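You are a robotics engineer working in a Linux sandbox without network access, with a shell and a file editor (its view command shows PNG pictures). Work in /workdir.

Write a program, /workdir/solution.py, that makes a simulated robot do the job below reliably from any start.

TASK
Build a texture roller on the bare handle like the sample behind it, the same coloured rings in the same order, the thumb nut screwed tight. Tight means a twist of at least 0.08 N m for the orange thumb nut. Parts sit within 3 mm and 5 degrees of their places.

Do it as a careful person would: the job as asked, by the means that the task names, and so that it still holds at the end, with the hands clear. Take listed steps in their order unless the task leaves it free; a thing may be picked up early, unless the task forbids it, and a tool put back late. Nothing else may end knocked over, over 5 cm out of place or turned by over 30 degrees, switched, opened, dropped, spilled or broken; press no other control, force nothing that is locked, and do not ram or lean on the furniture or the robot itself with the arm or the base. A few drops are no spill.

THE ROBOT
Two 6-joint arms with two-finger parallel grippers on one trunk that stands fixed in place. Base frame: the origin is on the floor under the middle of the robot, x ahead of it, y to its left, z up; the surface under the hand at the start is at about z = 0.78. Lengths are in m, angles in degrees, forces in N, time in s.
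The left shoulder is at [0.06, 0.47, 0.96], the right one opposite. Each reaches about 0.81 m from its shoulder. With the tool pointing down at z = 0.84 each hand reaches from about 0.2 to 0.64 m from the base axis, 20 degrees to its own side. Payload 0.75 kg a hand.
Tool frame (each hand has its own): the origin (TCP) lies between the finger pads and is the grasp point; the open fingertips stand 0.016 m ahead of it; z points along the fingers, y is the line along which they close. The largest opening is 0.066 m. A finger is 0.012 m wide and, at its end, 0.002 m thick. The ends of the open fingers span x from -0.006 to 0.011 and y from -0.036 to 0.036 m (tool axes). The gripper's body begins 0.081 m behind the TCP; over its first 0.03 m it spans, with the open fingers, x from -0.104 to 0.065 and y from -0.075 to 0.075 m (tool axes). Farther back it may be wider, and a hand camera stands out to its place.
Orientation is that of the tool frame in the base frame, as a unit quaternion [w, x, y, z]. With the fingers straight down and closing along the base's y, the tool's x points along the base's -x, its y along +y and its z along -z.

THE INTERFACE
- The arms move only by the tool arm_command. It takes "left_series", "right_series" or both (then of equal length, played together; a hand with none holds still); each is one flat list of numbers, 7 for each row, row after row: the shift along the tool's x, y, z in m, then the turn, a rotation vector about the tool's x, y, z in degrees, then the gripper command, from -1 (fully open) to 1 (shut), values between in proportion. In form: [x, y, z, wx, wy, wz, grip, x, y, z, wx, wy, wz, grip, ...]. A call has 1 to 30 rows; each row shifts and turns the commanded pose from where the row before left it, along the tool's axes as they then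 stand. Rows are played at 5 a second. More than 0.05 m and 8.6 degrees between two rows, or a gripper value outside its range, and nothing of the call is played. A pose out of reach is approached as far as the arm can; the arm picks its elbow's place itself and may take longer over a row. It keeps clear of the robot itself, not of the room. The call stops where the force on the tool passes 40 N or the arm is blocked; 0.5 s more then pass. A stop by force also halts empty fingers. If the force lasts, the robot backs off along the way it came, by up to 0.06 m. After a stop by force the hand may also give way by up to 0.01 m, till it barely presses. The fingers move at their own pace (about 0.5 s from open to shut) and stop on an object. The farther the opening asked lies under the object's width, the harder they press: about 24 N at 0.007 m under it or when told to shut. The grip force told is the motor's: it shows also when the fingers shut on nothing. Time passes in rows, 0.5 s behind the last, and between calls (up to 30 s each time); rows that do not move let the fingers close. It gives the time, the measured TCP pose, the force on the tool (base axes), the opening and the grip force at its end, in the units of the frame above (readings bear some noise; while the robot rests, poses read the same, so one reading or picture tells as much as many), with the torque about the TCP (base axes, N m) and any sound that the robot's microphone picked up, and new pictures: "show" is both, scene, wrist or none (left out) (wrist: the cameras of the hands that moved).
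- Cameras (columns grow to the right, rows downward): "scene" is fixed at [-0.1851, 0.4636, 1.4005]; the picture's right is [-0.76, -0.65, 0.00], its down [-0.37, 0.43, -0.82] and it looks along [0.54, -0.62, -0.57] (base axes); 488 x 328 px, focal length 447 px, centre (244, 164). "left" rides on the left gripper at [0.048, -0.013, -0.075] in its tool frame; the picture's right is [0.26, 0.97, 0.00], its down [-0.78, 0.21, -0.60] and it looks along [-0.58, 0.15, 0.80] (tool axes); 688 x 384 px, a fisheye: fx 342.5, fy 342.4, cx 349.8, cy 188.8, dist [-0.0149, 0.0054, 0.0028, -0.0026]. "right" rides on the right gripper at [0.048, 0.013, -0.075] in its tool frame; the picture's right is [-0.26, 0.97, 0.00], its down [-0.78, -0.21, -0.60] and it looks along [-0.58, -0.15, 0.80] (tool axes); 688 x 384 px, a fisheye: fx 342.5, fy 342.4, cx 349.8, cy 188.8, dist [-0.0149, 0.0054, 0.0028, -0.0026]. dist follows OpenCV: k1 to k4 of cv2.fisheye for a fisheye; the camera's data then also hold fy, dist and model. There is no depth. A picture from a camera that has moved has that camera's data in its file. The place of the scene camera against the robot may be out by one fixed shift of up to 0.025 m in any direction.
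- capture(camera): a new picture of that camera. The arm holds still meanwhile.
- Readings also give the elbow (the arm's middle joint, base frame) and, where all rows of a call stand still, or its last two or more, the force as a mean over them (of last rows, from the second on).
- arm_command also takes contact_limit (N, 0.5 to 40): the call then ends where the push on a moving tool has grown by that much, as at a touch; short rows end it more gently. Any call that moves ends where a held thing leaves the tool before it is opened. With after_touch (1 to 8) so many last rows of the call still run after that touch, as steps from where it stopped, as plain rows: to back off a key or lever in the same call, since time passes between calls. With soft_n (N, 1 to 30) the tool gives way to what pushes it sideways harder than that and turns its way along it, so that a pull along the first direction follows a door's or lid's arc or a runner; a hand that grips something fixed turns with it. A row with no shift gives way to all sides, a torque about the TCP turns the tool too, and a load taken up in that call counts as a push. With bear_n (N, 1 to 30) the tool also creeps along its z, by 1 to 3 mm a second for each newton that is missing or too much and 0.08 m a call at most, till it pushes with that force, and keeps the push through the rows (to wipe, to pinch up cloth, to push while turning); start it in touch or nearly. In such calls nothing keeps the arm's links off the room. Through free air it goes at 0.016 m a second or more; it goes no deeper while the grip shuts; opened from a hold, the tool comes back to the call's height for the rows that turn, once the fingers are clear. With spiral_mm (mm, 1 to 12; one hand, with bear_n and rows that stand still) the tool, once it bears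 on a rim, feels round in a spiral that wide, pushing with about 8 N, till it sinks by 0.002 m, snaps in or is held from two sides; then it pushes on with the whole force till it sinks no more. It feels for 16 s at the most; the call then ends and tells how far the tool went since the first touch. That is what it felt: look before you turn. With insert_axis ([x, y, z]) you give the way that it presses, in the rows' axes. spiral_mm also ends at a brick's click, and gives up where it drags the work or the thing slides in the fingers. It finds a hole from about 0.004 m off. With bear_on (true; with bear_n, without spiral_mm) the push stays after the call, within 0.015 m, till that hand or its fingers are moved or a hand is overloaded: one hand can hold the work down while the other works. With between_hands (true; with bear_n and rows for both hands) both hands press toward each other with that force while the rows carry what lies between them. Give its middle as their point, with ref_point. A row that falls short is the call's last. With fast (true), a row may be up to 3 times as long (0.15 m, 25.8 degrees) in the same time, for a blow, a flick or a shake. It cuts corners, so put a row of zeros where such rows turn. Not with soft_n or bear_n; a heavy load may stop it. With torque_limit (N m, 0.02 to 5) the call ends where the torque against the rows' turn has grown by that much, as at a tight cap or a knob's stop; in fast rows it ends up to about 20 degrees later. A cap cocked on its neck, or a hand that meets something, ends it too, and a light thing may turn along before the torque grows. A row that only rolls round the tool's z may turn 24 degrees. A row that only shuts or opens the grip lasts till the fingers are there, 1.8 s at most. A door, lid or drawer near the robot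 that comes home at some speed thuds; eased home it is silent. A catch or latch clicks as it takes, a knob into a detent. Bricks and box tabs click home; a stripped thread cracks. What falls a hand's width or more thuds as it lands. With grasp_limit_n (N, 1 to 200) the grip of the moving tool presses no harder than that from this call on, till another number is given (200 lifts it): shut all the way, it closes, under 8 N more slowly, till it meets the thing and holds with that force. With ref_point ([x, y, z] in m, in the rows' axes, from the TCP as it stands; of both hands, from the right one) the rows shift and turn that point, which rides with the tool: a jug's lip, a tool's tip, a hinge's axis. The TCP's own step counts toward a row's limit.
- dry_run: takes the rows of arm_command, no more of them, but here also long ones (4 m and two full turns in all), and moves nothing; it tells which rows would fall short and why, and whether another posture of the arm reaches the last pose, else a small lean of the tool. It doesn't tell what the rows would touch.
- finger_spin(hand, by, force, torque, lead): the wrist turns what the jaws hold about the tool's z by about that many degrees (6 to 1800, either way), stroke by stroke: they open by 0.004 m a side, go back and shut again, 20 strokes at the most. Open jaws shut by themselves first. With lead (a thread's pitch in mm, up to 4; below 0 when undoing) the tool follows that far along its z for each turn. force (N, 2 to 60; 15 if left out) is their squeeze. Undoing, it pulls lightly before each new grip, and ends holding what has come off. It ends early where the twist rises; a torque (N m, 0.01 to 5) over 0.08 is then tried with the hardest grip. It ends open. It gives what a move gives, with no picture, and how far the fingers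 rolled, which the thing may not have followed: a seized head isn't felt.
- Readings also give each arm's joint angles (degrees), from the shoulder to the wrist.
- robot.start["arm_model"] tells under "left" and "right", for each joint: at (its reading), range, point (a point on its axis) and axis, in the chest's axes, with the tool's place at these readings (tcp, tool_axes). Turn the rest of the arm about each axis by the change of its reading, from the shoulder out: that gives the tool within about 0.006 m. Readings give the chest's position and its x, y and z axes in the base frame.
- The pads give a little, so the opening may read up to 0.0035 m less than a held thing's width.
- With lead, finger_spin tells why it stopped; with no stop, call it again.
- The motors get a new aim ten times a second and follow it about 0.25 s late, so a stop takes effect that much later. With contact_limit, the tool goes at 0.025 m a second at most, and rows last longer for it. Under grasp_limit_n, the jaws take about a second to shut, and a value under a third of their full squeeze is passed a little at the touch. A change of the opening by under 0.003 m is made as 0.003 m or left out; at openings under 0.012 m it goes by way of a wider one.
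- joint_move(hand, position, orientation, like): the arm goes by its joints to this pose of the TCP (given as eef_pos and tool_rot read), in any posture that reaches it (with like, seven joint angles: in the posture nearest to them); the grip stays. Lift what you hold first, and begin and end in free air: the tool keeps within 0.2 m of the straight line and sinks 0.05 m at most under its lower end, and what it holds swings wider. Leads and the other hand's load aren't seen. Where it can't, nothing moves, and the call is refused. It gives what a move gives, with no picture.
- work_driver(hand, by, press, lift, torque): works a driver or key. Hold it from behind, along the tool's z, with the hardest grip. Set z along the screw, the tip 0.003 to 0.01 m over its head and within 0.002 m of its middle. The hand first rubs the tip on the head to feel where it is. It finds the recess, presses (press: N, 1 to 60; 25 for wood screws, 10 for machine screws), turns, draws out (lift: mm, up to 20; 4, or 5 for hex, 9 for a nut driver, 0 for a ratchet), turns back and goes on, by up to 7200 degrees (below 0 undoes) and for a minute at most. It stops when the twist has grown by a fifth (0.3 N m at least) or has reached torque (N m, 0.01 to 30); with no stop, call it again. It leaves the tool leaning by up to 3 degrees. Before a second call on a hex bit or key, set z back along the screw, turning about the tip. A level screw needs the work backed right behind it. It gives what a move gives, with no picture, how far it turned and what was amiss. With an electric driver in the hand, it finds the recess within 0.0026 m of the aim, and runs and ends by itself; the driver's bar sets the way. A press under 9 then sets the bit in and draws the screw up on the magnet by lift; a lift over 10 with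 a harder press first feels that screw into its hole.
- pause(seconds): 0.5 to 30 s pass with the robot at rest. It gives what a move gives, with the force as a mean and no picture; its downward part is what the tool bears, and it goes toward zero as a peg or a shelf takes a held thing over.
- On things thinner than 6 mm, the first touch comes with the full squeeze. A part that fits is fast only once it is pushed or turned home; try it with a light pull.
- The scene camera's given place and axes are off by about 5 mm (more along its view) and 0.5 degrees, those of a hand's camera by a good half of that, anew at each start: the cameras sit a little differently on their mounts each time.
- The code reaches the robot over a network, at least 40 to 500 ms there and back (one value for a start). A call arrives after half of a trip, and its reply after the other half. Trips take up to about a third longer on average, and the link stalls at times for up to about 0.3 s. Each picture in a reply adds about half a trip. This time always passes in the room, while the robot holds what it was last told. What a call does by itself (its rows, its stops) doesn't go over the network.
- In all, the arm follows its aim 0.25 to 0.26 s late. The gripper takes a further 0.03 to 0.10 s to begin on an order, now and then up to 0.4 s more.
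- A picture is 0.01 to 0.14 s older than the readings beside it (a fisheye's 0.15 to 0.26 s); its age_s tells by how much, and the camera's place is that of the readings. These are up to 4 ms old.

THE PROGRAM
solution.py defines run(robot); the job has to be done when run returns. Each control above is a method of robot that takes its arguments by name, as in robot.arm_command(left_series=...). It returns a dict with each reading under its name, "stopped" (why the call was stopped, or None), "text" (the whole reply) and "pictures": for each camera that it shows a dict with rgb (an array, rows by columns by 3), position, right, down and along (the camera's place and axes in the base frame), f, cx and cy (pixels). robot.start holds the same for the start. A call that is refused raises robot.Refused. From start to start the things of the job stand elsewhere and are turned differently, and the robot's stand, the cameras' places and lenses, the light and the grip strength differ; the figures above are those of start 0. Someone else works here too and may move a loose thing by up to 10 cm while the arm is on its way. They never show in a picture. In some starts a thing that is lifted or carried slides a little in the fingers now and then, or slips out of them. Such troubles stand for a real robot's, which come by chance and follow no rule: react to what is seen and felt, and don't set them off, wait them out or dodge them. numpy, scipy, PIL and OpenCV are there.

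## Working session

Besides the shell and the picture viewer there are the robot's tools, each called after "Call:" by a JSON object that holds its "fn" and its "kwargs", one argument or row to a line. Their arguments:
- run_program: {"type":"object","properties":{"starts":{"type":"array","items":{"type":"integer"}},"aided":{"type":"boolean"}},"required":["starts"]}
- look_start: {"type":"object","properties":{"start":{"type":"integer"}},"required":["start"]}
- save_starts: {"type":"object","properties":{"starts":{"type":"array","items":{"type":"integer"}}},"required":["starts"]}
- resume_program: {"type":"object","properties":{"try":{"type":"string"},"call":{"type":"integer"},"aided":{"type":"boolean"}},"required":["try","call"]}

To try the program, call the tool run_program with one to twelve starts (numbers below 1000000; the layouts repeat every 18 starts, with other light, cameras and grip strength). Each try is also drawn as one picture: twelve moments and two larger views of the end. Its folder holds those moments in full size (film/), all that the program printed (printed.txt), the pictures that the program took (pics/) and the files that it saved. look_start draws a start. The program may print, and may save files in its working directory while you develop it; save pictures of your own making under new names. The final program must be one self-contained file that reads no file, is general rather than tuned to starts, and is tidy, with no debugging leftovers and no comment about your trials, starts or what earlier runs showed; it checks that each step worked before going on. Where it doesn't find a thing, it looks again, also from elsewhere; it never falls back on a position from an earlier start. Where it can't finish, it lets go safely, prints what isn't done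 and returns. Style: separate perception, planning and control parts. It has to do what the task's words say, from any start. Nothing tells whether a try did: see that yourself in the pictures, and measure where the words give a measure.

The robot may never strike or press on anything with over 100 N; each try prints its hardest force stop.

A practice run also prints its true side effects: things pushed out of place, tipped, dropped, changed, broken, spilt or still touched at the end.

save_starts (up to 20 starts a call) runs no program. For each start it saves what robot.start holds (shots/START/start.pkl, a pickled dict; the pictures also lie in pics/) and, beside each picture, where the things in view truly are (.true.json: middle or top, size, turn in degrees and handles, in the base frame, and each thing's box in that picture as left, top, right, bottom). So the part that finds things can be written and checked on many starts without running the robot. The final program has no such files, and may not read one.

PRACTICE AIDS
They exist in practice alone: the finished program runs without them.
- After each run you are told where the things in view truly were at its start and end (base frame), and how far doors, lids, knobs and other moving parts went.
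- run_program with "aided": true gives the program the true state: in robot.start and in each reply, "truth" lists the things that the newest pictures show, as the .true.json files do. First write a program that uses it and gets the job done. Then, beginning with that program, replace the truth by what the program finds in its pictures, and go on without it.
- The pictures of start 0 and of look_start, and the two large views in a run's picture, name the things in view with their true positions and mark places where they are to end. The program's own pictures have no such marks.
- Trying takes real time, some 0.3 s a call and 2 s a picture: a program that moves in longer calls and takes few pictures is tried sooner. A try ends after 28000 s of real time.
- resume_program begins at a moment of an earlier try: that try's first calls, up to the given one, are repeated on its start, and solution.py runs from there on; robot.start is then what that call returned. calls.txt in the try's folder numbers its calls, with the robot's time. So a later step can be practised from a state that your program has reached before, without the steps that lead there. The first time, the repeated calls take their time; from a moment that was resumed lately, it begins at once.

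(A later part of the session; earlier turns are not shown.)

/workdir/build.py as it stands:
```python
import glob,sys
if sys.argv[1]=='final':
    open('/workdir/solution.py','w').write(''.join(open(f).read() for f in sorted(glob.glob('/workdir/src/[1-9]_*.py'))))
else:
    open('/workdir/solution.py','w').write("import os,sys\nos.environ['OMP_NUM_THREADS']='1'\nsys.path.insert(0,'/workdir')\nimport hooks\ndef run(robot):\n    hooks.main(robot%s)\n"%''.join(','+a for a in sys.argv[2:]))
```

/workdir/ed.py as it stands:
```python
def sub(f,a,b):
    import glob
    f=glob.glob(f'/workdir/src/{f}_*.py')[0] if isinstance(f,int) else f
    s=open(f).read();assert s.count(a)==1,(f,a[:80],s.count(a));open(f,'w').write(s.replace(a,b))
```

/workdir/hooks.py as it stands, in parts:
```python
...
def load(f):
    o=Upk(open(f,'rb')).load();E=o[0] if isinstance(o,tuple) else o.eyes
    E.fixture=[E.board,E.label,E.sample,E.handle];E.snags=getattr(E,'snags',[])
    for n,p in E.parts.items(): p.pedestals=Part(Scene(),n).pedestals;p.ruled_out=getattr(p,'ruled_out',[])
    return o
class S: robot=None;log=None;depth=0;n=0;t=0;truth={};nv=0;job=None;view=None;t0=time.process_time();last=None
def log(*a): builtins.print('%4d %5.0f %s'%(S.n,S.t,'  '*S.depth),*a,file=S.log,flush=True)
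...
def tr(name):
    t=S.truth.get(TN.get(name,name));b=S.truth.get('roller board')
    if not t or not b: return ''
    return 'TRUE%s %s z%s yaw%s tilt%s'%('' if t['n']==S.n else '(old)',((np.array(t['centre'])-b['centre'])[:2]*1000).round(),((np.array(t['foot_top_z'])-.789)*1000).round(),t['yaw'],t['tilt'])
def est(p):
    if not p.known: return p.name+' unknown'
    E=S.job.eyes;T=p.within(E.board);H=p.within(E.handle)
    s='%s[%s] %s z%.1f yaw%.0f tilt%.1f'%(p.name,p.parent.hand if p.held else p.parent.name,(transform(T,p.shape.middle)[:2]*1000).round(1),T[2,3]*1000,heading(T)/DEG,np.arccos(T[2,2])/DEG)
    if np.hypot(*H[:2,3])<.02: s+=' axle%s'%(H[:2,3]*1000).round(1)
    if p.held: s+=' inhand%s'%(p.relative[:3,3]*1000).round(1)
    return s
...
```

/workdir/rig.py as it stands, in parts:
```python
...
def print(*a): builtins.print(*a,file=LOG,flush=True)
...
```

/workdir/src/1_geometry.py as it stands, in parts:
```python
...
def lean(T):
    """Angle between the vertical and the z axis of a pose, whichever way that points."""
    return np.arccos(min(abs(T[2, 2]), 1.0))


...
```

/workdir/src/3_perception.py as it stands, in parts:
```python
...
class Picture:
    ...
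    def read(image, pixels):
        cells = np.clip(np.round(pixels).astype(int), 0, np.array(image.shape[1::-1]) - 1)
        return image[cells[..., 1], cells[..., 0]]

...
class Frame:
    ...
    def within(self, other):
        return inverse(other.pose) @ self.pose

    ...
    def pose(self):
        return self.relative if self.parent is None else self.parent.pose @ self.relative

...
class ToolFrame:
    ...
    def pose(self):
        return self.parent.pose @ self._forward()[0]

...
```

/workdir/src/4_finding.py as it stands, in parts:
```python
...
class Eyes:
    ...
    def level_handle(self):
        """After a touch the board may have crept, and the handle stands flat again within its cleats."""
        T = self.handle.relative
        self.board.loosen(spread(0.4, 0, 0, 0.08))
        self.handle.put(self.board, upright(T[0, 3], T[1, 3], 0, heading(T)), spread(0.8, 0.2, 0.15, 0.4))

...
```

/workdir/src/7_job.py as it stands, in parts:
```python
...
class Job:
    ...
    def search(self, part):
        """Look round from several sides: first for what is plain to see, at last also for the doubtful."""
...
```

```bash
cd /workdir && cat lg; cat hooks.py; ./lg 027_start87 470 620 | cut -c1-220 | head -120
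```

```text
#!/bin/bash
# lg run from to : compact log
awk -v a=${2:-0} -v b=${3:-99999} '$1>=a && $1<=b' /workdir/runs/$1*/log.txt | sed -E 's/ +/ /g; s/\[ /[/g; s/\.( |\])/\1/g; s/ lag .*q / q/' | grep -vE "${4:- (take|deliver|thread_on|mount|stock) }" | cut -d' ' -f2,4- | cut -c1-200
import dev,builtins,os,io,traceback,functools
from dev import *
cv2.setNumThreads(1)
class Pk(pickle.Pickler):
    def persistent_id(s,o):
        if isinstance(o,Proxy): return ('robot',)
        if isinstance(o,Kind): return ('kind',[n for n,k in KINDS.items() if k is o][0])
        if isinstance(o,Shape):
            for n,k in KINDS.items():
                for i,sh in enumerate(k.shapes):
                    if sh is o: return ('shape',n,i)
            n=len(o.prisms);return ('fix','handle' if o.height>.1 and o.width>.1 else 'sample0' if n==4 else {1:'label',8:'sample'}.get(n,'board'))
class Upk(pickle.Unpickler):
    def persistent_load(s,p):
        if p[0]=='robot': return S.robot
        if p[0]=='kind': return KINDS[p[1]]
        if p[0]=='shape': return KINDS[p[1]].shapes[p[2]]
        return dict(label=label_shape,sample0=lambda:sample_shape([]),sample=lambda:sample_shape(ORDER),handle=handle_shape,board=board_shape)[p[1]]()
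def dump(o,f): Pk(open(f,'wb')).dump(o)
def load(f):
    o=Upk(open(f,'rb')).load();E=o[0] if isinstance(o,tuple) else o.eyes
    E.fixture=[E.board,E.label,E.sample,E.handle];E.snags=getattr(E,'snags',[])
    for n,p in E.parts.items(): p.pedestals=Part(Scene(),n).pedestals;p.ruled_out=getattr(p,'ruled_out',[])
    return o
class S: robot=None;log=None;depth=0;n=0;t=0;truth={};nv=0;job=None;view=None;t0=time.process_time();last=None
def log(*a): builtins.print('%4d %5.0f %s'%(S.n,S.t,'  '*S.depth),*a,file=S.log,flush=True)
def say(*a): log('PRINT',*a);builtins.print(S.n,*a)
class Proxy:
    def __init__(s,r): s.r=r;s.start=r.start;s.Refused=r.Refused
    def took(s,r):
        S.n+=1;S.t=r.get('time_s',S.t)
        if 'time_s' in r: S.last=r
        for t in r.get('truth') or []: S.truth[t['name']]=dict(t,n=S.n)
        if r.get('stopped'): log('STOP',r['stopped'])
        for l in r['text'].split('\n'):
            if 'sound' in l.lower() or 'heard' in l.lower() or 'short' in l.lower(): log('TEXT',l[:200])
        return r
    def arm_command(s,**k): return s.took(s.r.arm_command(**k))
    def capture(s,**k): return s.took(s.r.capture(**k))
    def pause(s,**k): return s.took(s.r.pause(**k))
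def tr(name):
    t=S.truth.get(TN.get(name,name));b=S.truth.get('roller board')
    if not t or not b: return ''
    return 'TRUE%s %s z%s yaw%s tilt%s'%('' if t['n']==S.n else '(old)',((np.array(t['centre'])-b['centre'])[:2]*1000).round(),((np.array(t['foot_top_z'])-.789)*1000).round(),t['yaw'],t['tilt'])
def est(p):
    if not p.known: return p.name+' unknown'
    E=S.job.eyes;T=p.within(E.board);H=p.within(E.handle)
    s='%s[%s] %s z%.1f yaw%.0f tilt%.1f'%(p.name,p.parent.hand if p.held else p.parent.name,(transform(T,p.shape.middle)[:2]*1000).round(1),T[2,3]*1000,heading(T)/DEG,np.arccos(T[2,2])/DEG)
    if np.hypot(*H[:2,3])<.02: s+=' axle%s'%(H[:2,3]*1000).round(1)
    if p.held: s+=' inhand%s'%(p.relative[:3,3]*1000).round(1)
    return s
def fmt(a):
    if isinstance(a,Part): return a.name
    if isinstance(a,Arm): return a.hand
    if isinstance(a,np.ndarray) and a.shape==(4,4): return '%s yaw%.0f lean%.0f'%((a[:3,3]*1000).round(),wrap(heading(a)+np.pi*(a[2,2]<0))/DEG,lean(a)/DEG)
    if isinstance(a,(str,bool,int,float,list)) or a is None: return str(a)
    return ''
def shot(tag,view=None):
    view=view or S.view;cv2.imwrite('o%04d_%s.jpg'%(S.n,tag),overlay(view,scale=1.5),[1,80])
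def hook(cls,name,after=None,before=None,quiet=False):
    f=getattr(cls,name);static=isinstance(cls.__dict__[name],staticmethod)
    @functools.wraps(f)
    def g(*a,**k):
        if not quiet: log(name,*map(fmt,a[0 if static else 1:]))
        if before: before(*a,**k)
        S.depth+=1;n=S.n
        try:
            r=f(*a,**k)
            if after: S.n0=n;after(r,*a,**k)
            return r
        finally: S.depth-=1
    setattr(cls,name,staticmethod(g) if static else g)
def install():
    dev.print=say
    def keep(j,part): dump(j,'job_%s_%d.pkl'%(part.name,S.n))
    for n in 'survey find_fixture calibrate read_sample search confirm pick take deliver set_aside set_down thread_on withdraw travel lift_and_look screw_down'.split(): hook(Job,n)
    hook(Job,'mount',before=keep,after=lambda r,j,p:log('MOUNTED',est(p),tr(p.name),'cpu %.0f'%(time.process_time()-S.t0)));hook(Job,'tighten',before=keep)
    def viewed(r,E,hand,reply=None): S.view=r;dump((E,hand,r.picture.rgb.astype(np.uint8),r.picture.focal,r.picture.centre,r.picture.bend,S.truth),'view_%04d_%s.pkl'%(S.n,hand))
    hook(Eyes,'view',quiet=True,after=viewed)
    def watched(r,E,hand,part,*a):
        log('watch',r,est(part),'b%.2f'%(E.belief(S.view,part) if part.known else 0),'fix%.2f'%S.view.agreement([E.board,E.label,E.sample,E.handle]),tr(part.name));shot(part.name)
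    hook(Eyes,'watch',quiet=True,after=watched)
    hook(Eyes,'find',quiet=True,after=lambda r,E,v,p,l:(log('find',r,est(p),'b%.2f'%(E.belief(v,p) if r else 0),tr(p.name)),shot('find')))
    for n in ('find_fixture','recognise_fixture'): hook(Eyes,n,quiet=True,after=lambda r,E,v,n=n:(log(n,r,v.camera.parent.hand,(E.board.pose[:3,3]*1000).round() if E.board.known else '',v.camera.parent.error/DEG),shot('fix'+v.camera.parent.hand,v)))
    hook(Eyes,'take_stock',quiet=True,after=lambda r,E,v:(log('stock',*[n for n,p in E.parts.items() if p.known],'fix%.2f'%v.agreement([E.board,E.label,E.sample,E.handle])),shot('stock',v)))
    hook(Eyes,'read_rings',quiet=True,after=lambda r,*a:log('rings',r))
    hook(Handling,'hold',quiet=True,after=lambda r,H,near=None:log('hold %.1f'%r.cost,r.hand,fmt(H.part.pose@r.grip),'->',(lambda p:'%.1f %s %s tool %s'%(p.cost,p.base.name,fmt(p.place),fmt(p.base.pose@p.place@r.grip)))(H.placement(r.hand,r.grip))))
    def settled(r,A,goal,point=FINGERTIP,**k): log('settled %d'%(S.n-S.n0),((transform(A.tool.pose,point)-transform(goal,point))*1000).round(1),'lag',((A.command-A.tool.read_pose)[:3,3]*1000).round(1),'q',(A.tool.joints/DEG).round())
    def pre(A,goal,point=FINGERTIP,**k): S.goal=goal,point;S.trace=[]
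    hook(Arm,'settle',quiet=True,after=lambda *a,**k:(settled(*a,**k),setattr(S,'goal',None)),before=pre)
    def played(r,A,*a):
        if S.goal:
            goal,point=S.goal;builtins.print(S.n,A.hand,((transform(A.tool.pose,point)-transform(goal,point))*1000).round(1),'lag',((A.command-A.tool.read_pose)[:3,3]*1000).round(1),'F',S.last[A.hand+'_force'],file=S.steps,flush=True)
    S.goal=None;S.steps=open('steps.txt','w');hook(Arm,'play',quiet=True,after=played)
    hook(Arm,'bear_down',quiet=True,before=lambda A,d:log('bear %.0f at'%(d*1000),(transform(inverse(S.job.eyes.handle.pose),A.tool.pose[:3,3])*1000).round(1),'lag',((A.command-A.tool.read_pose)[:3,3]*1000).round(1)))
    hook(Arm,'shut',quiet=True,after=lambda r,A:log('shut %.1f'%(A.tool.opening*1000)))
    hook(Arm,'roll',quiet=True,after=lambda r,A,*a,**k:log('rolled to %.0f twist %.2f'%(A.rolled/DEG,A.tool.twist)))
    hook(Arm,'turn_about',quiet=True,after=lambda r,A,*a,**k:log('turned to %.0f twist %.2f w %.1f'%(A.rolled/DEG,A.tool.twist,A.tool.opening*1000)))
def load_view(f):
    E,hand,rgb,focal,centre,bend,S.truth=load(f)
    v=View(E.scene,E.cameras[hand],Picture(dict(rgb=rgb,f=focal[0],fy=focal[1],cx=centre[0],cy=centre[1],dist=bend[:-1][::-1])));v.hide_fingers(E.tools[hand].opening)
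    class J: eyes=E
    S.job=J;S.view=v;E.view=lambda h,reply=None:v
    return E,hand,v
def install_drops(names,seed,share):
    rng=np.random.default_rng(seed);todo={n:rng.uniform(*share) for n in names.split()};f=Arm.follow
    def follow(A,legs):
        p=next((p for p in A.eyes.parts.values() if p.parent is A.tool and p.name in todo),None)
        if p is None or len(legs)<3: return f(A,legs)
        way=sum(legs,[]);k=1+int(todo.pop(p.name)*len(way));f(A,[way[:k]]);log('PRINT DROP',est(p));A.open_to();A.shut()
        raise Trouble('practice drop')
    Arm.follow=follow
def main(robot,state=None,script=None,drop='',share=(0,1)):
    S.log=open('log.txt','w');S.robot=Proxy(robot);install()
    if drop: install_drops(drop,int(abs(sum(robot.start['left_eef_pos']))*1e4),share)
    for t in robot.start.get('truth') or []: S.truth[t['name']]=dict(t,n=0)
    try:
        if state:
            S.n=int(state.split('_')[-1][:-4]);S.job=j=load(state)
        else: S.job=j=Job(S.robot)
        if script: exec(compile(open('/workdir/'+script).read(),script,'exec'),dict(globals(),j=j))
        elif state:
            names=['core',*j.order,'disc','washer','nut']
            for n in names:
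                if not j.is_home(j.eyes.parts[n]): j.mount(j.eyes.parts[n])
            j.tighten(j.eyes.parts['nut']);j.withdraw()
        else: j.run()
    except Exception:
        say(traceback.format_exc())
    say('end cpu %.0f'%(time.process_time()-S.t0))
470 shut 19.1
470 set_down washer [-96 -72 0] yaw-45 lean0
470 travel right [379 3 831] yaw-15 lean0
471 PRINT DROP washer[right] [-94.1 -70.8] z100.1 yaw-45 tilt0.5 inhand[2.7 0 11.1]
472 TEXT heard: thud
473 shut 0.0
473 PRINT Trying again, as practice drop.
473 search washer
473 travel right [333 -10 974] yaw-0 lean5
476 find True washer[board] [-93.7 -71.3] z-0.1 yaw-0 tilt0.1 b1.08 TRUE [-94 -71] z[0 3] yaw-136.0 tilt0
476 confirm washer 0.8
476 travel right [340 -30 974] yaw35 lean5
478 watch False washer unknown b0.00 fix0.60 TRUE [-94 -71] z[0 3] yaw-136.0 tilt0
478 travel left [396 67 974] yaw0 lean5
482 find False washer unknown b0.00 TRUE [-94 -71] z[0 3] yaw-136.0 tilt0
482 travel right [347 -95 974] yaw0 lean0
485 find True washer[board] [-93.9 -70.9] z0.1 yaw-0 tilt0.0 b0.80 TRUE [-94 -71] z[0 3] yaw-136.0 tilt0
485 confirm washer 0.8
485 travel right [340 -29 974] yaw35 lean5
487 watch True washer[board] [-93.7 -70.7] z0.0 yaw-0 tilt0.0 b0.81 fix0.59 TRUE [-94 -71] z[0 3] yaw-136.0 tilt0
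487 pick washer
487 hold 1.9 left [382 4 805] yaw-15 lean0 -> 0.2 handle [0 0 95] yaw-30 lean0 tool [425 113 900] yaw-45 lean0
488 travel left [382 4 850] yaw-15 lean0
491 watch True washer[board] [-93.6 -70.6] z-0.3 yaw-0 tilt0.2 b0.91 fix0.74 TRUE [-94 -71] z[0 3] yaw-136.0 tilt0
491 hold 2.3 left [382 4 805] yaw-15 lean0 -> 0.2 handle [0 0 95] yaw-30 lean0 tool [425 113 901] yaw-45 lean0
493 watch True washer[board] [-93.3 -70.5] z-0.6 yaw-0 tilt0.3 b0.94 fix0.74 TRUE [-94 -71] z[0 3] yaw-136.0 tilt0
493 settled 0 [-0.3 0.3 5.6] q[55 52 52 0 76 43]
500 settled 6 [1.1 -0.2 -0.2] q[55 53 53 0 74 42]
501 shut 19.1
501 travel left [424 114 929] yaw-45 lean1
503 watch True washer[left] [-51.6 43 ] z117.3 yaw-29 tilt1.0 axle[-1.7 2.7] inhand[3.5 0.3 16.7] b1.12 fix0.67 TRUE [-52 43] z[119 122] yaw-165.0 tilt2
506 settled 2 [0.2 -0.4 0.4] q[45 33 69 -0 79 2]
507 watch True washer[left] [-50 40.1] z109.6 yaw-29 tilt0.1 axle[-0 -0.2] inhand[3.6 0.2 16.5] b1.04 fix0.67 TRUE [-51 40] z[111 114] yaw-165.0 tilt0
516 settled 9 [-0.8 0.8 -1.2] q[45 34 70 -0 77 3]
517 watch True washer[left] [-50.7 41.2] z93.6 yaw-29 tilt1.4 axle[-0.7 0.9] inhand[3.7 0.1 16.6] b0.77 fix0.66 TRUE [-51 41] z[95 98] yaw-165.0 tilt1
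520 watch True washer[handle] [-49.6 40 ] z88.5 yaw1 tilt1.8 axle[0.1 -0.1] b0.93 fix0.71 TRUE [-50 40] z[88 91] yaw-166.0 tilt0
520 MOUNTED washer[handle] [-49.6 40 ] z88.5 yaw1 tilt1.8 axle[0.1 -0.1] TRUE [-50 40] z[88 91] yaw-166.0 tilt0 cpu 240
520 pick nut
520 pick nut
520 pick nut
520 search nut
520 travel right [549 -84 974] yaw-3 lean25
523 find False nut unknown b0.00 TRUE [-46 -232] z[0 14] yaw-90.0 tilt0
523 travel right [480 -96 974] yaw-0 lean10
525 find False nut unknown b0.00 TRUE [-46 -232] z[0 14] yaw-90.0 tilt0
525 travel left [396 67 974] yaw0 lean5
529 find True nut[board] [-44.9 -231.7] z0.1 yaw0 tilt0.0 b1.02 TRUE [-46 -232] z[0 14] yaw-90.0 tilt0
529 confirm nut 0.8
529 travel right [398 -176 974] yaw35 lean0
532 watch True nut[board] [-45.2 -232.7] z0.1 yaw-0 tilt0.0 b1.06 fix0.65 TRUE [-46 -232] z[0 14] yaw-90.0 tilt0
532 pick nut
532 hold 5.2 right [427 -157 809] yaw30 lean10 -> 4.9 board [-96 -60 0] yaw-30 lean0 tool [377 16 809] yaw-0 lean10
533 travel right [427 -157 854] yaw30 lean10
535 watch True nut[board] [-45.6 -232.7] z0.4 yaw-1 tilt0.1 b1.10 fix0.64 TRUE [-46 -232] z[0 14] yaw-90.0 tilt0
535 hold 5.2 right [427 -157 810] yaw29 lean10 -> 4.9 board [-96 -60 0] yaw-30 lean0 tool [377 15 809] yaw-0 lean10
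537 watch True nut[board] [-45.6 -232.7] z0.1 yaw-1 tilt0.1 b1.05 fix0.57 TRUE [-46 -232] z[0 14] yaw-90.0 tilt0
537 settled 0 [0.4 -0.3 5.3] q[41 29 95 -2 48 11]
541 settled 3 [-1.2 -0 -0.5] q[41 31 96 -1 44 11]
542 shut 25.0
542 set_down nut [-96 -60 0] yaw-30 lean0
542 travel right [377 15 834] yaw0 lean10
543 PRINT DROP nut[right] [-48.7 -234.9] z57.8 yaw-1 tilt1.4 inhand[4.2 -0 19.3]
545 shut 0.0
545 PRINT Trying again, as practice drop.
545 search nut
545 travel right [388 -160 974] yaw0 lean0
548 find True nut[board] [-48.2 -234.7] z0.1 yaw0 tilt0.0 b1.09 TRUE [-49 -234] z[0 14] yaw-91.0 tilt0
548 confirm nut 0.8
548 travel right [395 -179 974] yaw35 lean0
550 watch True nut[board] [-48.1 -234.8] z0.1 yaw0 tilt0.0 b1.08 fix0.59 TRUE [-49 -234] z[0 14] yaw-91.0 tilt0
550 pick nut
550 hold 5.2 right [424 -159 809] yaw30 lean10 -> 4.9 board [-96 -60 0] yaw-30 lean0 tool [377 15 809] yaw-0 lean10
551 travel right [424 -159 854] yaw30 lean10
553 watch True nut[board] [-48.5 -234.9] z0.3 yaw-1 tilt0.1 b1.12 fix0.60 TRUE [-49 -234] z[0 14] yaw-91.0 tilt0
553 hold 5.2 right [424 -159 809] yaw29 lean10 -> 4.9 board [-96 -60 0] yaw-30 lean0 tool [377 15 809] yaw-0 lean10
555 watch True nut[board] [-48.5 -235 ] z0.1 yaw-1 tilt0.1 b1.08 fix0.49 TRUE [-49 -234] z[0 14] yaw-91.0 tilt0
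555 settled 0 [0.5 0.8 6.4] q[41 28 96 -1 47 10]
558 settled 2 [-0.5 -0.7 -1.9] q[41 31 97 -2 44 11]
559 shut 25.0
559 set_down nut [-96 -60 0] yaw-30 lean0
559 travel right [377 16 832] yaw0 lean10
561 watch True nut[right] [-94.9 -59 ] z30.6 yaw-30 tilt0.2 inhand[3.4 0 17.9] b1.00 fix0.75 TRUE [-95 -59] z[30 45] yaw-119.0 tilt0
561 settled 0 [1.2 1 15.6] q[59 50 54 -8 72 59]
564 settled 2 [0.3 -0.8 -0.2] q[60 52 56 -8 68 60]
565 pick nut
565 hold 0.5 left [380 13 809] yaw-30 lean0 -> 0.1 handle [0 0 98] yaw-45 lean0 tool [425 113 907] yaw-45 lean0
566 travel left [380 13 854] yaw-30 lean0
569 watch True nut[board] [-95.7 -60.2] z0.3 yaw-30 tilt0.2 b1.10 fix0.60 TRUE [-96 -60] z[0 14] yaw-120.0 tilt0
569 hold 0.5 left [380 14 809] yaw-31 lean0 -> 0.1 handle [0 0 98] yaw-45 lean0 tool [425 114 907] yaw-45 lean0
571 watch True nut[board] [-95.7 -60 ] z0.2 yaw-31 tilt0.1 b1.05 fix0.66 TRUE [-96 -60] z[0 14] yaw-120.0 tilt0
571 settled 0 [-0.3 0.6 5.7] q[55 49 57 0 76 27]
577 settled 5 [0.1 0.5 -2.1] q[55 51 58 0 73 27]
578 shut 25.0
578 travel left [426 113 930] yaw-45 lean0
580 watch True nut[left] [-51 41.1] z116.3 yaw-44 tilt1.5 axle[-1.2 1.1] inhand[4.2 -0.1 18 ] b0.95 fix0.70 TRUE [-50 41] z[116 130] yaw-133.0 tilt1
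582 settled 1 [-0.3 -0.4 -0.7] q[44 33 69 0 79 2]
583 watch True nut[left] [-50.2 39.7] z107.9 yaw-44 tilt0.4 axle[-0.3 -0.4] inhand[4.2 -0.1 18 ] b0.97 fix0.69 TRUE [-50 40] z[108 122] yaw-134.0 tilt0
594 settled 11 [0.7 0 0 ] q[44 34 70 0 77 2]
595 watch True nut[left] [-50.4 40.7] z98.1 yaw-44 tilt0.5 axle[-0.5 0.6] inhand[4.3 -0 18 ] b1.01 fix0.67 TRUE [-49 40] z[98 112] yaw-134.0 tilt0
598 watch True nut[handle] [-49.9 40.2] z98.1 yaw-0 tilt0.2 axle[-0.5 0.4] b1.05 fix0.68 TRUE [-49 40] z[98 112] yaw-134.0 tilt0
598 MOUNTED nut[handle] [-49.9 40.2] z98.1 yaw-0 tilt0.2 axle[-0.5 0.4] TRUE [-49 40] z[98 112] yaw-134.0 tilt0 cpu 258
598 tighten nut
598 MOUNTED nut[handle] [-49.9 40.2] z98.1 yaw-0 tilt0.2 axle[-0.5 0.4] TRUE [-49 40] z[98 112] yaw-134.0 tilt0 cpu 258
598 screw_down nut
598 travel left [423 117 936] yaw103 lean0
600 watch True nut[handle] [-49.2 39.1] z99.0 yaw-0 tilt0.6 axle[0.2 -0.2] b0.97 fix0.67 TRUE [-49 40] z[98 112] yaw-134.0 tilt0
602 watch True nut[handle] [-49.1 39.1] z98.9 yaw-1 tilt0.5 axle[0.2 -0.2] b1.03 fix0.67 TRUE [-49 40] z[98 112] yaw-134.0 tilt0
610 settled 8 [0.7 -0.3 1.3] q[44 33 71 0 77 150]
611 shut 25.0
611 bear 5 at [0.6 0.3 118.7] lag [0.2 0.1 -3.7]
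613 rolled to 149 twist 0.04
613 bear -3 at [0.5 0.5 117.3] lag [0.2 0 -3.8]
616 rolled to -149 twist -0.01
617 watch True nut[handle] [-49.8 39.7] z98.0 yaw0 tilt0.5 axle[-0.1 -0.3] b1.02 fix0.71 TRUE [-50 41] z[97 111] yaw-73.0 tilt0
```

```bash
cd /workdir && cat > t24.py <<'E'
import sys,glob,os
os.environ['OMP_NUM_THREADS']='1'
from hooks import *
run,name=sys.argv[1],sys.argv[2]
prev=None
for f in sorted(glob.glob('runs/%s/view_*.pkl'%run)):
    E,hand,*_,truth=load(f)
    class J: eyes=E
    S.job=J;S.truth=truth;S.n=int(f.split('_')[-2])
    p=E.parts[name]
    key=None if not p.known else (p.parent.name if not p.held else 'h',tuple((p.within(E.board)[:3,3]*100).round()))
    if key!=prev: print(os.path.basename(f),est(p),tr(name))
    prev=key
E
python t24.py 027_start87 nut | head -20; python t24.py 027_start86 nut | head -30; ./lg 027_start86 520 560 | cut -c1-170
```

```text
view_0009_left.pkl nut[board] [ -44.5 -231.2] z0.1 yaw-0 tilt0.0 TRUE [ -45. -232.] z[ 0. 14.] yaw-90.0 tilt0
view_0019_left.pkl nut unknown TRUE [ -45. -232.] z[ 0. 14.] yaw-90.0 tilt0
view_0265_left.pkl nut[board] [ 190.3 -105.8] z-9.2 yaw-0 tilt0.1 TRUE [ -45. -232.] z[ 0. 14.] yaw-90.0 tilt0
view_0523_right.pkl nut unknown TRUE [ -46. -232.] z[ 0. 14.] yaw-90.0 tilt0
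view_0532_right.pkl nut[board] [ -44.9 -231.7] z0.1 yaw0 tilt0.0 TRUE [ -46. -232.] z[ 0. 14.] yaw-90.0 tilt0
view_0535_right.pkl nut[board] [ -45.2 -232.7] z0.1 yaw-0 tilt0.0 TRUE [ -46. -232.] z[ 0. 14.] yaw-90.0 tilt0
view_0548_right.pkl nut unknown TRUE [ -49. -234.] z[ 0. 14.] yaw-91.0 tilt0
view_0550_right.pkl nut[board] [ -48.2 -234.7] z0.1 yaw0 tilt0.0 TRUE [ -49. -234.] z[ 0. 14.] yaw-91.0 tilt0
view_0561_right.pkl nut[right] [-94.7 -59. ] z30.5 yaw-30 tilt0.3 inhand[ 3.6  0.  17.8] TRUE [-95. -59.] z[30. 45.] yaw-119.0 tilt0
view_0569_left.pkl nut[board] [-95.7 -60.8] z0.0 yaw-30 tilt0.0 TRUE [-96. -60.] z[ 0. 14.] yaw-120.0 tilt0
view_0580_left.pkl nut[left] [-50.5  41.2] z116.3 yaw-44 tilt1.0 axle[-0.7  1.1] inhand[ 3.8 -0.  17.6] TRUE [-50.  41.] z[116. 130.] yaw-133.0 tilt1
view_0583_left.pkl nut[left] [-50.2  39.8] z108.2 yaw-44 tilt0.2 axle[-0.3 -0.4] inhand[ 4.2 -0.1 18. ] TRUE [-50.  40.] z[108. 122.] yaw-134.0 tilt0
view_0595_left.pkl nut[left] [-49.2  40.2] z98.2 yaw-44 tilt0.1 axle[0.7 0. ] inhand[ 4.2 -0.1 18. ] TRUE [-49.  40.] z[ 98. 112.] yaw-134.0 tilt0
view_0598_left.pkl nut[handle] [-49.9  40.3] z98.3 yaw-44 tilt0.0 axle[ 0. -0.] TRUE [-49.  40.] z[ 98. 112.] yaw-134.0 tilt0
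view_0660_left.pkl nut[handle] [-49.8  39.7] z94.1 yaw1 tilt0.5 axle[ 0.1 -0.4] TRUE [-50.  41.] z[ 93. 107.] yaw-122.0 tilt0
view_0010_left.pkl nut[board] [ -34.2 -267.3] z0.2 yaw-0 tilt0.1 TRUE [ -34. -269.] z[ 0. 14.] yaw-126.0 tilt0
view_0469_right.pkl nut unknown TRUE [ -65. -141.] z[ 0. 14.] yaw-138.0 tilt0
view_0471_right.pkl nut[board] [ -64.  -141.5] z0.1 yaw0 tilt0.0 TRUE [ -65. -141.] z[ 0. 14.] yaw-138.0 tilt0
view_0483_right.pkl nut[right] [-95.1  13.2] z28.5 yaw-60 tilt0.3 inhand[ 5.1 -0.  18. ] TRUE [-95.  13.] z[29. 43.] yaw162.0 tilt0
view_0491_left.pkl nut[board] [-96.4  11.3] z0.0 yaw-60 tilt0.0 TRUE [-97.  12.] z[ 0. 14.] yaw161.0 tilt0
view_0499_left.pkl nut[left] [-50.3  38.6] z119.7 yaw-105 tilt0.7 axle[-1.1 -0.8] inhand[ 4.7  0.  18.1] TRUE [-50.  37.] z[120. 134.] yaw117.0 tilt1
view_0503_left.pkl nut[left] [-49.8  39.9] z107.3 yaw-106 tilt0.1 axle[-0.6  0.4] inhand[ 5.   0.  18.7] TRUE [-49.  39.] z[108. 122.] yaw117.0 tilt1
view_0523_left.pkl nut[left] [-48.3  38.8] z100.8 yaw-106 tilt0.5 axle[ 0.9 -0.7] inhand[ 4.9  0.1 18.9] TRUE [-48.  38.] z[101. 116.] yaw117.0 tilt1
view_0526_left.pkl nut[handle] [-49.2  39.4] z98.3 yaw-105 tilt0.0 axle[0. 0.] TRUE [60. 82.] z[-5. 31.] yaw52.0 tilt90
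view_0529_left.pkl nut unknown TRUE [60. 82.] z[-5. 31.] yaw52.0 tilt90
view_0531_left.pkl nut[board] [60.6 81.5] z12.5 yaw-38 tilt88.7 TRUE [60. 82.] z[-5. 31.] yaw52.0 tilt90
view_0533_left.pkl nut unknown TRUE [60. 82.] z[-5. 31.] yaw52.0 tilt90
view_0535_left.pkl nut[board] [60.7 81.6] z12.4 yaw-41 tilt91.0 TRUE [60. 82.] z[-5. 31.] yaw52.0 tilt90
view_0537_left.pkl nut unknown TRUE [60. 82.] z[-5. 31.] yaw52.0 tilt90
view_0541_left.pkl nut[board] [61.5 82.5] z12.4 yaw-40 tilt91.0 TRUE [60. 82.] z[-5. 31.] yaw52.0 tilt90
view_0551_left.pkl nut unknown TRUE [60. 82.] z[-5. 31.] yaw52.0 tilt90
view_0553_left.pkl nut[board] [60.7 81.6] z12.4 yaw-39 tilt90.7 TRUE [60. 82.] z[-5. 31.] yaw52.0 tilt90
view_0559_left.pkl nut unknown TRUE [60. 82.] z[-5. 31.] yaw52.0 tilt90
view_0561_left.pkl nut[board] [60.9 81.7] z12.3 yaw-36 tilt91.3 TRUE [60. 82.] z[-5. 31.] yaw52.0 tilt90
view_0563_left.pkl nut unknown TRUE [60. 82.] z[-5. 31.] yaw52.0 tilt90
view_0567_right.pkl nut[board] [ 152.2 -299.3] z-5.3 yaw1 tilt17.9 TRUE [60. 82.] z[-5. 31.] yaw52.0 tilt90
view_0570_left.pkl nut unknown TRUE [60. 82.] z[-5. 31.] yaw52.0 tilt90
view_0579_right.pkl nut[board] [-141.  -439.8] z3.5 yaw0 tilt90.0 TRUE [60. 82.] z[-5. 31.] yaw52.0 tilt90
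view_0581_right.pkl nut unknown TRUE [60. 82.] z[-5. 31.] yaw52.0 tilt90
view_0601_right.pkl nut[board] [ 200.2 -258.7] z-5.8 yaw3 tilt23.9 TRUE [60. 82.] z[-5. 31.] yaw52.0 tilt90
view_0604_left.pkl nut unknown TRUE [60. 82.] z[-5. 31.] yaw52.0 tilt90
view_0607_right.pkl nut[board] [ 154.1 -299.6] z-5.0 yaw1 tilt18.4 TRUE [60. 82.] z[-5. 31.] yaw52.0 tilt90
view_0610_left.pkl nut unknown TRUE [60. 82.] z[-5. 31.] yaw52.0 tilt90
view_0622_left.pkl nut[board] [60.7 81.8] z12.6 yaw-49 tilt90.6 TRUE [60. 82.] z[-5. 31.] yaw52.0 tilt90
view_0639_left.pkl nut[left] [-50.5  38.6] z127.9 yaw-135 tilt0.4 axle[-1.1 -0.8] inhand[-2.9 -0.1 13.8] TRUE [-51.  38.] z[128. 142.] yaw166.0 tilt0
522 settled 19 [0.9 -0.7 2.8] q[46 43 53 -3 74 -3]
523 watch True nut[left] [-48.4 38.4] z100.8 yaw-105 tilt0.6 axle[0.8 -1.1] inhand[4.8 0 19.1] b0.98 fix0.59 TRUE [-48 38] z[101 116] yaw117.0 tilt1
524 TEXT heard: thud
526 watch False nut unknown b0.00 fix0.68 TRUE [60 82] z[-5 31] yaw52.0 tilt90
526 search nut
526 travel left [431 80 973] yaw0 lean5
529 find True nut[board] [60.6 81.5] z12.5 yaw-38 tilt88.7 b0.93 TRUE [60 82] z[-5 31] yaw52.0 tilt90
529 confirm nut 0.8
529 travel left [512 122 986] yaw36 lean15
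531 watch True nut[board] [60.5 81.6] z12.6 yaw-31 tilt87.9 b0.87 fix0.58 TRUE [60 82] z[-5 31] yaw52.0 tilt90
531 pick nut
531 pick nut
531 pick nut
531 search nut
531 travel left [519 134 973] yaw0 lean10
533 find True nut[board] [60.7 81.6] z12.4 yaw-41 tilt91.0 b0.95 TRUE [60 82] z[-5 31] yaw52.0 tilt90
533 confirm nut 0.8
533 travel left [522 114 986] yaw36 lean15
535 watch False nut unknown b0.00 fix0.60 TRUE [60 82] z[-5 31] yaw52.0 tilt90
535 travel left [493 199 973] yaw0 lean0
537 find False nut unknown b0.00 TRUE [60 82] z[-5 31] yaw52.0 tilt90
537 travel left [425 46 973] yaw1 lean15
539 find True nut[board] [61.5 82.5] z12.4 yaw-40 tilt91.0 b0.86 TRUE [60 82] z[-5 31] yaw52.0 tilt90
539 confirm nut 0.8
539 travel left [522 114 986] yaw36 lean15
541 watch True nut[board] [60.7 81.5] z12.2 yaw-36 tilt93.1 b0.84 fix0.60 TRUE [60 82] z[-5 31] yaw52.0 tilt90
541 pick nut
541 hold 16.1 left [588 116 813] yaw-33 lean32 -> 12.7 handle [0 0 98] yaw-135 lean0 tool [485 80 895] yaw60 lean65
542 travel left [588 116 858] yaw-33 lean32
544 watch True nut[board] [60.9 81.8] z12.7 yaw50 tilt90.0 b0.97 fix0.62 TRUE [60 82] z[-5 31] yaw52.0 tilt90
544 hold 14.9 left [588 116 814] yaw-29 lean33 -> 10.9 handle [0 0 98] yaw-135 lean0 tool [485 79 897] yaw60 lean60
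546 watch True nut[board] [61.4 81.5] z12.2 yaw162 tilt88.6 b0.69 fix0.65 TRUE [60 82] z[-5 31] yaw52.0 tilt90
546 PRINT Trying again, as the nut has moved.
546 pick nut
546 hold 13.8 left [587 113 814] yaw-50 lean29 -> 10.9 handle [0 0 98] yaw-120 lean0 tool [485 79 897] yaw60 lean60
546 travel left [587 113 859] yaw-50 lean29
548 watch False nut unknown b0.00 fix0.63 TRUE [60 82] z[-5 31] yaw52.0 tilt90
548 PRINT Trying again, as the nut is no longer where it was.
548 search nut
548 travel left [514 133 973] yaw1 lean15
551 find True nut[board] [60.7 81.6] z12.4 yaw-39 tilt90.7 b0.97 TRUE [60 82] z[-5 31] yaw52.0 tilt90
551 confirm nut 0.8
551 travel left [522 113 986] yaw36 lean15
553 watch True nut[board] [60.8 81.5] z12.7 yaw-36 tilt93.9 b0.88 fix0.59 TRUE [60 82] z[-5 31] yaw52.0 tilt90
553 pick nut
553 hold 16.4 left [588 115 813] yaw-32 lean32 -> 12.7 handle [0 0 98] yaw-135 lean0 tool [485 79 896] yaw60 lean65
554 travel left [588 115 858] yaw-32 lean32
556 watch False nut unknown b0.00 fix0.62 TRUE [60 82] z[-5 31] yaw52.0 tilt90
556 PRINT Trying again, as the nut is no longer where it was.
556 search nut
556 travel left [514 134 973] yaw1 lean15
559 find True nut[board] [60.9 81.7] z12.3 yaw-36 tilt91.3 b0.97 TRUE [60 82] z[-5 31] yaw52.0 tilt90
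559 confirm nut 0.8
559 travel left [522 113 986] yaw36 lean15
```

```bash
cd /workdir && awk '$1>=499 && $1<=524' runs/027_start86/steps.txt | cut -c1-140; ./lg 027_start86 495 526; cat > t25.py <<'E'
import glob,re,collections
import numpy as np
D=collections.defaultdict(list)
for f in sorted(glob.glob('runs/02[3-9]_*/log.txt')+glob.glob('runs/03*/log.txt')):
    L=[l for l in open(f) if ' watch ' in l or 'thread_on' in l or 'settled' in l]
    for i,l in enumerate(L):
        m=re.search(r'watch (True (\w+)\[(left|right)\].* z([\d.]+) .*tilt([\d.]+) axle\[([^\]]*)\].*TRUE.* z\[ *([\d.]+))',l)
        if m and i+1<len(L) and ('[handle]' in L[i+1] or 'watch False' in L[i+1]):
            n=m.group(2);n=n if n in('core','disc','washer','nut') else 'ring'
            st=re.search(r'settled (\d+)',L[i-1])
            D[n].append((float(m.group(4)),float(m.group(7)),round(float(np.hypot(*map(float,m.group(6).split()))),1),int(st.group(1)) if st else -1,f.split('/')[1],l.split()[0],'False' in L[i+1]))
for n,v in D.items():
    v.sort(reverse=True);print(n,len(v),'z pct',np.percentile([x[0] for x in v],[0,10,50,90,100]).round(1),'steps',np.percentile([x[3] for x in v],[50,90,100]))
    for x in v[:6]: print('   ',x)
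E
python t25.py
```

```text
501 left [-1.1  0.6 -4.7] lag [ 2.9  0.1 15.9] F [7.6, -8.9, -2.3]
502 left [-0.6  0.4 -1.4] lag [ 3.1 -0.2 15.8] F [8.5, -8.8, -2.0]
504 left [-0.2 -0.   9.9] lag [ 3.2 -0.1 12.6] F [5.8, -6.1, -1.3]
505 left [ 0.2 -0.7 10.5] lag [3.  0.5 9.6] F [6.5, -6.1, -0.5]
506 left [ 1.2 -1.3 10.7] lag [1.9 1.5 6.9] F [9.2, -9.1, 2.0]
507 left [ 1.  -1.1 10.7] lag [1.3 2.1 6.9] F [6.6, -6.8, -0.7]
508 left [-0.2  1.4 10.3] lag [1.6 0.5 4.7] F [-4.8, 4.6, -2.5]
509 left [-0.1  1.4 10.4] lag [ 1.5 -0.4  2.1] F [-5.5, 5.1, -0.8]
510 left [ 0.5 -0.6 10.8] lag [ 1.   0.5 -0.7] F [-0.4, -0.5, 1.5]
511 left [ 0.7 -0.6  9.9] lag [ 0.5  0.8 -2.3] F [2.1, -2.7, 2.4]
512 left [-0.4  0.4  6.3] lag [ 1.   0.1 -1.3] F [-2.3, 1.3, 1.0]
513 left [-0.4  0.6  5.7] lag [ 1.2 -0.3 -3.2] F [-3.6, 4.5, 1.8]
514 left [ 0.7 -0.6  3.3] lag [ 0.4  0.4 -3.3] F [3.2, -1.9, 3.4]
515 left [ 1.8 -0.7  2.8] lag [-1.1  0.9 -5. ] F [8.8, -8.2, 9.7]
516 left [ 1.7 -0.8  2.7] lag [-2.   1.5 -6.8] F [8.8, -7.9, 10.1]
517 left [ 0.9 -0.5  2.6] lag [-2.4  1.7 -8.5] F [-3.7, 3.8, 5.6]
518 left [-0.7 -0.6  3.1] lag [ -1.5   2.2 -10.9] F [-6.6, 8.4, 5.0]
519 left [-0.5 -0.4  2.9] lag [ -1.1   2.4 -12.9] F [-1.3, 0.6, 9.3]
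520 left [ 0.5 -0.3  2.8] lag [ -1.7   2.7 -14.8] F [-1.2, 0.6, 9.2]
521 left [ 0.8 -0.4  2.6] lag [ -2.4   3.  -16.6] F [-6.6, 5.5, 10.0]
522 left [ 0.9 -0.7  2.8] lag [ 0.   0.2 -0.1] F [-3.9, 3.9, 1.8]
496 settled 2 [0.2 0.2 -0.5] q[54 49 61 -12 65 53]
497 shut 24.5
497 travel left [480 67 930] yaw-45 lean10
499 watch True nut[left] [-50.7 38.3] z119.4 yaw-105 tilt1.2 axle[-1.5 -1.1] inhand[5 0 18.7] b0.88 fix0.53 TRUE [-50 37] z[120 134] yaw117.0 tilt1
502 settled 2 [-0.6 0.4 -1.4] q[46 43 53 -3 76 -3]
503 watch True nut[left] [-49.8 39.6] z107.2 yaw-106 tilt0.2 axle[-0.5 0.2] inhand[4.9 0.1 18.9] b1.00 fix0.55 TRUE [-49 39] z[108 122] yaw117.0 tilt1
522 settled 19 [0.9 -0.7 2.8] q[46 43 53 -3 74 -3]
523 watch True nut[left] [-48.4 38.4] z100.8 yaw-105 tilt0.6 axle[0.8 -1.1] inhand[4.8 0 19.1] b0.98 fix0.59 TRUE [-48 38] z[101 116] yaw117.0 tilt1
524 TEXT heard: thud
526 watch False nut unknown b0.00 fix0.68 TRUE [60 82] z[-5 31] yaw52.0 tilt90
526 search nut
526 travel left [431 80 973] yaw0 lean5
core 28 z pct [80.4 92.1 94.  95.  95.4] steps [ 9. 14. 19.]
    (95.4, 95.0, 0.4, 6, '026_start78', '42', False)
    (95.2, 94.0, 0.4, 9, '026_start81', '42', False)
    (95.2, 94.0, 0.3, 12, '025_start69', '66', False)
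    (94.9, 94.0, 1.4, 6, '027_start82', '82', False)
    (94.9, 94.0, 0.2, 6, '025_start72', '43', False)
    (94.6, 94.0, 0.6, 7, '025_start73', '81', False)
ring 139 z pct [65.4 73.  74.5 75.3 75.9] steps [15. 20. 23.]
    (75.9, 75.0, 0.9, 14, '025_start75', '116', False)
    (75.7, 76.0, 0.4, 17, '025_start74', '125', False)
    (75.6, 75.0, 0.8, 14, '026_start77', '255', False)
    (75.6, 75.0, 0.5, 20, '025_start71', '171', False)
    (75.6, 75.0, 0.3, 14, '025_start67', '240', False)
    (75.5, 75.0, 0.7, 17, '024_start60', '240', False)
disc 27 z pct [89.9 92.4 94.3 95.2 95.8] steps [ 9. 14. 17.]
    (95.8, 95.0, 0.8, 6, '025_start71', '273', False)
    (95.2, 96.0, 0.3, 10, '025_start67', '303', False)
    (95.2, 95.0, 0.7, 9, '024_start66', '338', False)
    (95.2, 95.0, 0.6, 11, '026_start78', '302', False)
    (95.0, 96.0, 1.0, 12, '025_start69', '294', False)
    (95.0, 95.0, 1.0, 9, '027_start77', '335', False)
washer 25 z pct [91.8 92.1 94.4 95.4 95.8] steps [10.  13.6 16. ]
    (95.8, 95.0, 0.7, 12, '027_start83', '413', False)
    (95.6, 96.0, 1.4, 11, '025_start69', '358', False)
    (95.5, 95.0, 0.6, 11, '024_start60', '297', False)
    (95.3, 95.0, 0.9, 13, '025_start68', '358', False)
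    (95.1, 96.0, 0.7, 7, '025_start74', '290', False)
    (95.1, 95.0, 0.4, 7, '024_start52', '276', False)
nut 26 z pct [ 97.1  97.7  98.4  99.2 100.8] steps [ 9.5 20.  29. ]
    (100.8, 101.0, 1.4, 19, '027_start86', '523', True)
    (99.4, 98.0, 1.1, 29, '024_start66', '450', False)
    (99.2, 98.0, 0.9, 11, '026_start81', '419', False)
    (99.2, 98.0, 0.7, 6, '025_start70', '327', False)
    (99.2, 98.0, 0.2, 20, '025_start84', '344', False)
    (98.9, 98.0, 0.8, 11, '025_start67', '411', False)
```

```bash
cd /workdir && python - <<'E'
from ed import sub
sub(7,"""        if np.hypot(*now[:2, 3]) > 3 * MM or now[2, 3] > kind.let_go + 3 * MM or lean(now) > 10 * DEG:
""","""        highest = min(kind.let_go + 3 * MM, AXLE_TOP - 2.2 * MM)
        if np.hypot(*now[:2, 3]) > 3 * MM or now[2, 3] > highest or lean(now) > 10 * DEG:
""")
sub(7,"""max(AXLE_TOP + 20 * MM - lowest, 0.0)))
        self.eyes.watch""","""max(AXLE_TOP + 20 * MM - lowest, 0.0)))
        self.eyes.level_handle()
        self.eyes.watch""")
E
ls runs/027_start86/job_*; sed -n 465,472p runs/027_start86/calls.txt | cut -c1-150; cat dev.py | head -40
```

```text
runs/027_start86/job_black_234.pkl
runs/027_start86/job_blue_72.pkl
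runs/027_start86/job_core_17.pkl
runs/027_start86/job_disc_318.pkl
runs/027_start86/job_green_201.pkl
runs/027_start86/job_nut_452.pkl
runs/027_start86/job_nut_654.pkl
runs/027_start86/job_red_153.pkl
runs/027_start86/job_washer_390.pkl
runs/027_start86/job_yellow_111.pkl
465 972.1 s arm_command
466 974.0 s arm_command
467 977.6 s arm_command
468 979.6 s arm_command
469 980.0 s capture
470 983.9 s arm_command
471 984.3 s capture
472 988.6 s arm_command
import glob,pickle,time,json
for f in sorted(glob.glob("/workdir/src/[1-9]_*.py")): exec(compile(open(f).read(),f,"exec"))
np.set_printoptions(linewidth=200,suppress=True,precision=2)
def overlay(view,things=None,scale=2,gamma=.7):
    im=cv2.resize(((view.picture.rgb[...,::-1]/255)**gamma*255).astype(np.uint8),None,fx=scale,fy=scale,interpolation=cv2.INTER_CUBIC)
    for o in view.outlines(things or view.scene.solids()):
        px=o.project()[0]
        for u,v in (px+.5)*scale-.5: cv2.circle(im,(int(u*8),int(v*8)),int(4*scale),(255,255,0),-1,cv2.LINE_AA,3)
        cv2.putText(im,'%s %.2f'%(getattr(o.thing,'name',''),o.agreement()),tuple(int(x) for x in px.mean(0)*scale),0,.5,(255,0,255),1,cv2.LINE_AA)
    return im
def colourmap(pic):
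    px=np.dstack(np.meshgrid(np.arange(688),np.arange(384)));L=np.dstack([pic.likeness(px,c) for c in COLOURS])
    pal=np.array(list(COLOURS.values()),np.uint8)[:,::-1];return (pal[L.argmax(-1)]*(.4+.6*pic.clear[...,None])).astype(np.uint8)
def truth_of(s):
    tr={}
    for f in glob.glob(f'/workdir/shots/{s}/pics/*.true.json'):
        j=json.load(open(f))
        for t in (j if isinstance(j,list) else j.get('things',j)): tr[t['name']]=t
    return tr
TN=dict(core='square core',disc='white end disc',washer='steel washer',nut='orange thumb nut',**{c:c+' texture ring' for c in RING_OUTLINES})
ORDER=['blue','yellow','red','green','black']
```

```bash
cd /workdir && python - <<'E'
s=open('hooks.py').read()
s=s.replace("def main(robot,state=None,script=None,drop='',share=(0,1)):","""def install_bias(names,seed,size):
    rng=np.random.default_rng(seed);todo=set(names.split());f=Arm.settle
    def settle(A,goal,point=FINGERTIP,**k):
        p=next((p for p in A.eyes.parts.values() if p.parent is A.tool and p.name in todo),None)
        if p is not None and point is not FINGERTIP and k.get('below')==np.inf:
            todo.remove(p.name);a=rng.uniform(0,6.28);d=rng.uniform(*size)*MM*np.array([np.cos(a),np.sin(a),0]);goal=pose(d)@goal;log('PRINT BIAS',p.name,d*1000)
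        return f(A,goal,point,**k)
    Arm.settle=settle
def main(robot,state=None,script=None,drop='',share=(0,1),bias='',size=(1.5,3)):""")
s=s.replace("    for t in robot.start.get('truth') or []: S.truth[t['name']]=dict(t,n=0)\n","    if bias: install_bias(bias,int(abs(sum(robot.start['left_eef_pos']))*1e4),size)\n    for t in robot.start.get('truth') or []: S.truth[t['name']]=dict(t,n=0)\n")
open('hooks.py','w').write(s)
E
python build.py dev "bias='core yellow black disc washer nut'" "size=(1.3,3)"; cat solution.py
```

```text
import os,sys
os.environ['OMP_NUM_THREADS']='1'
sys.path.insert(0,'/workdir')
import hooks
def run(robot):
    hooks.main(robot,bias='core yellow black disc washer nut',size=(1.3,3))
```

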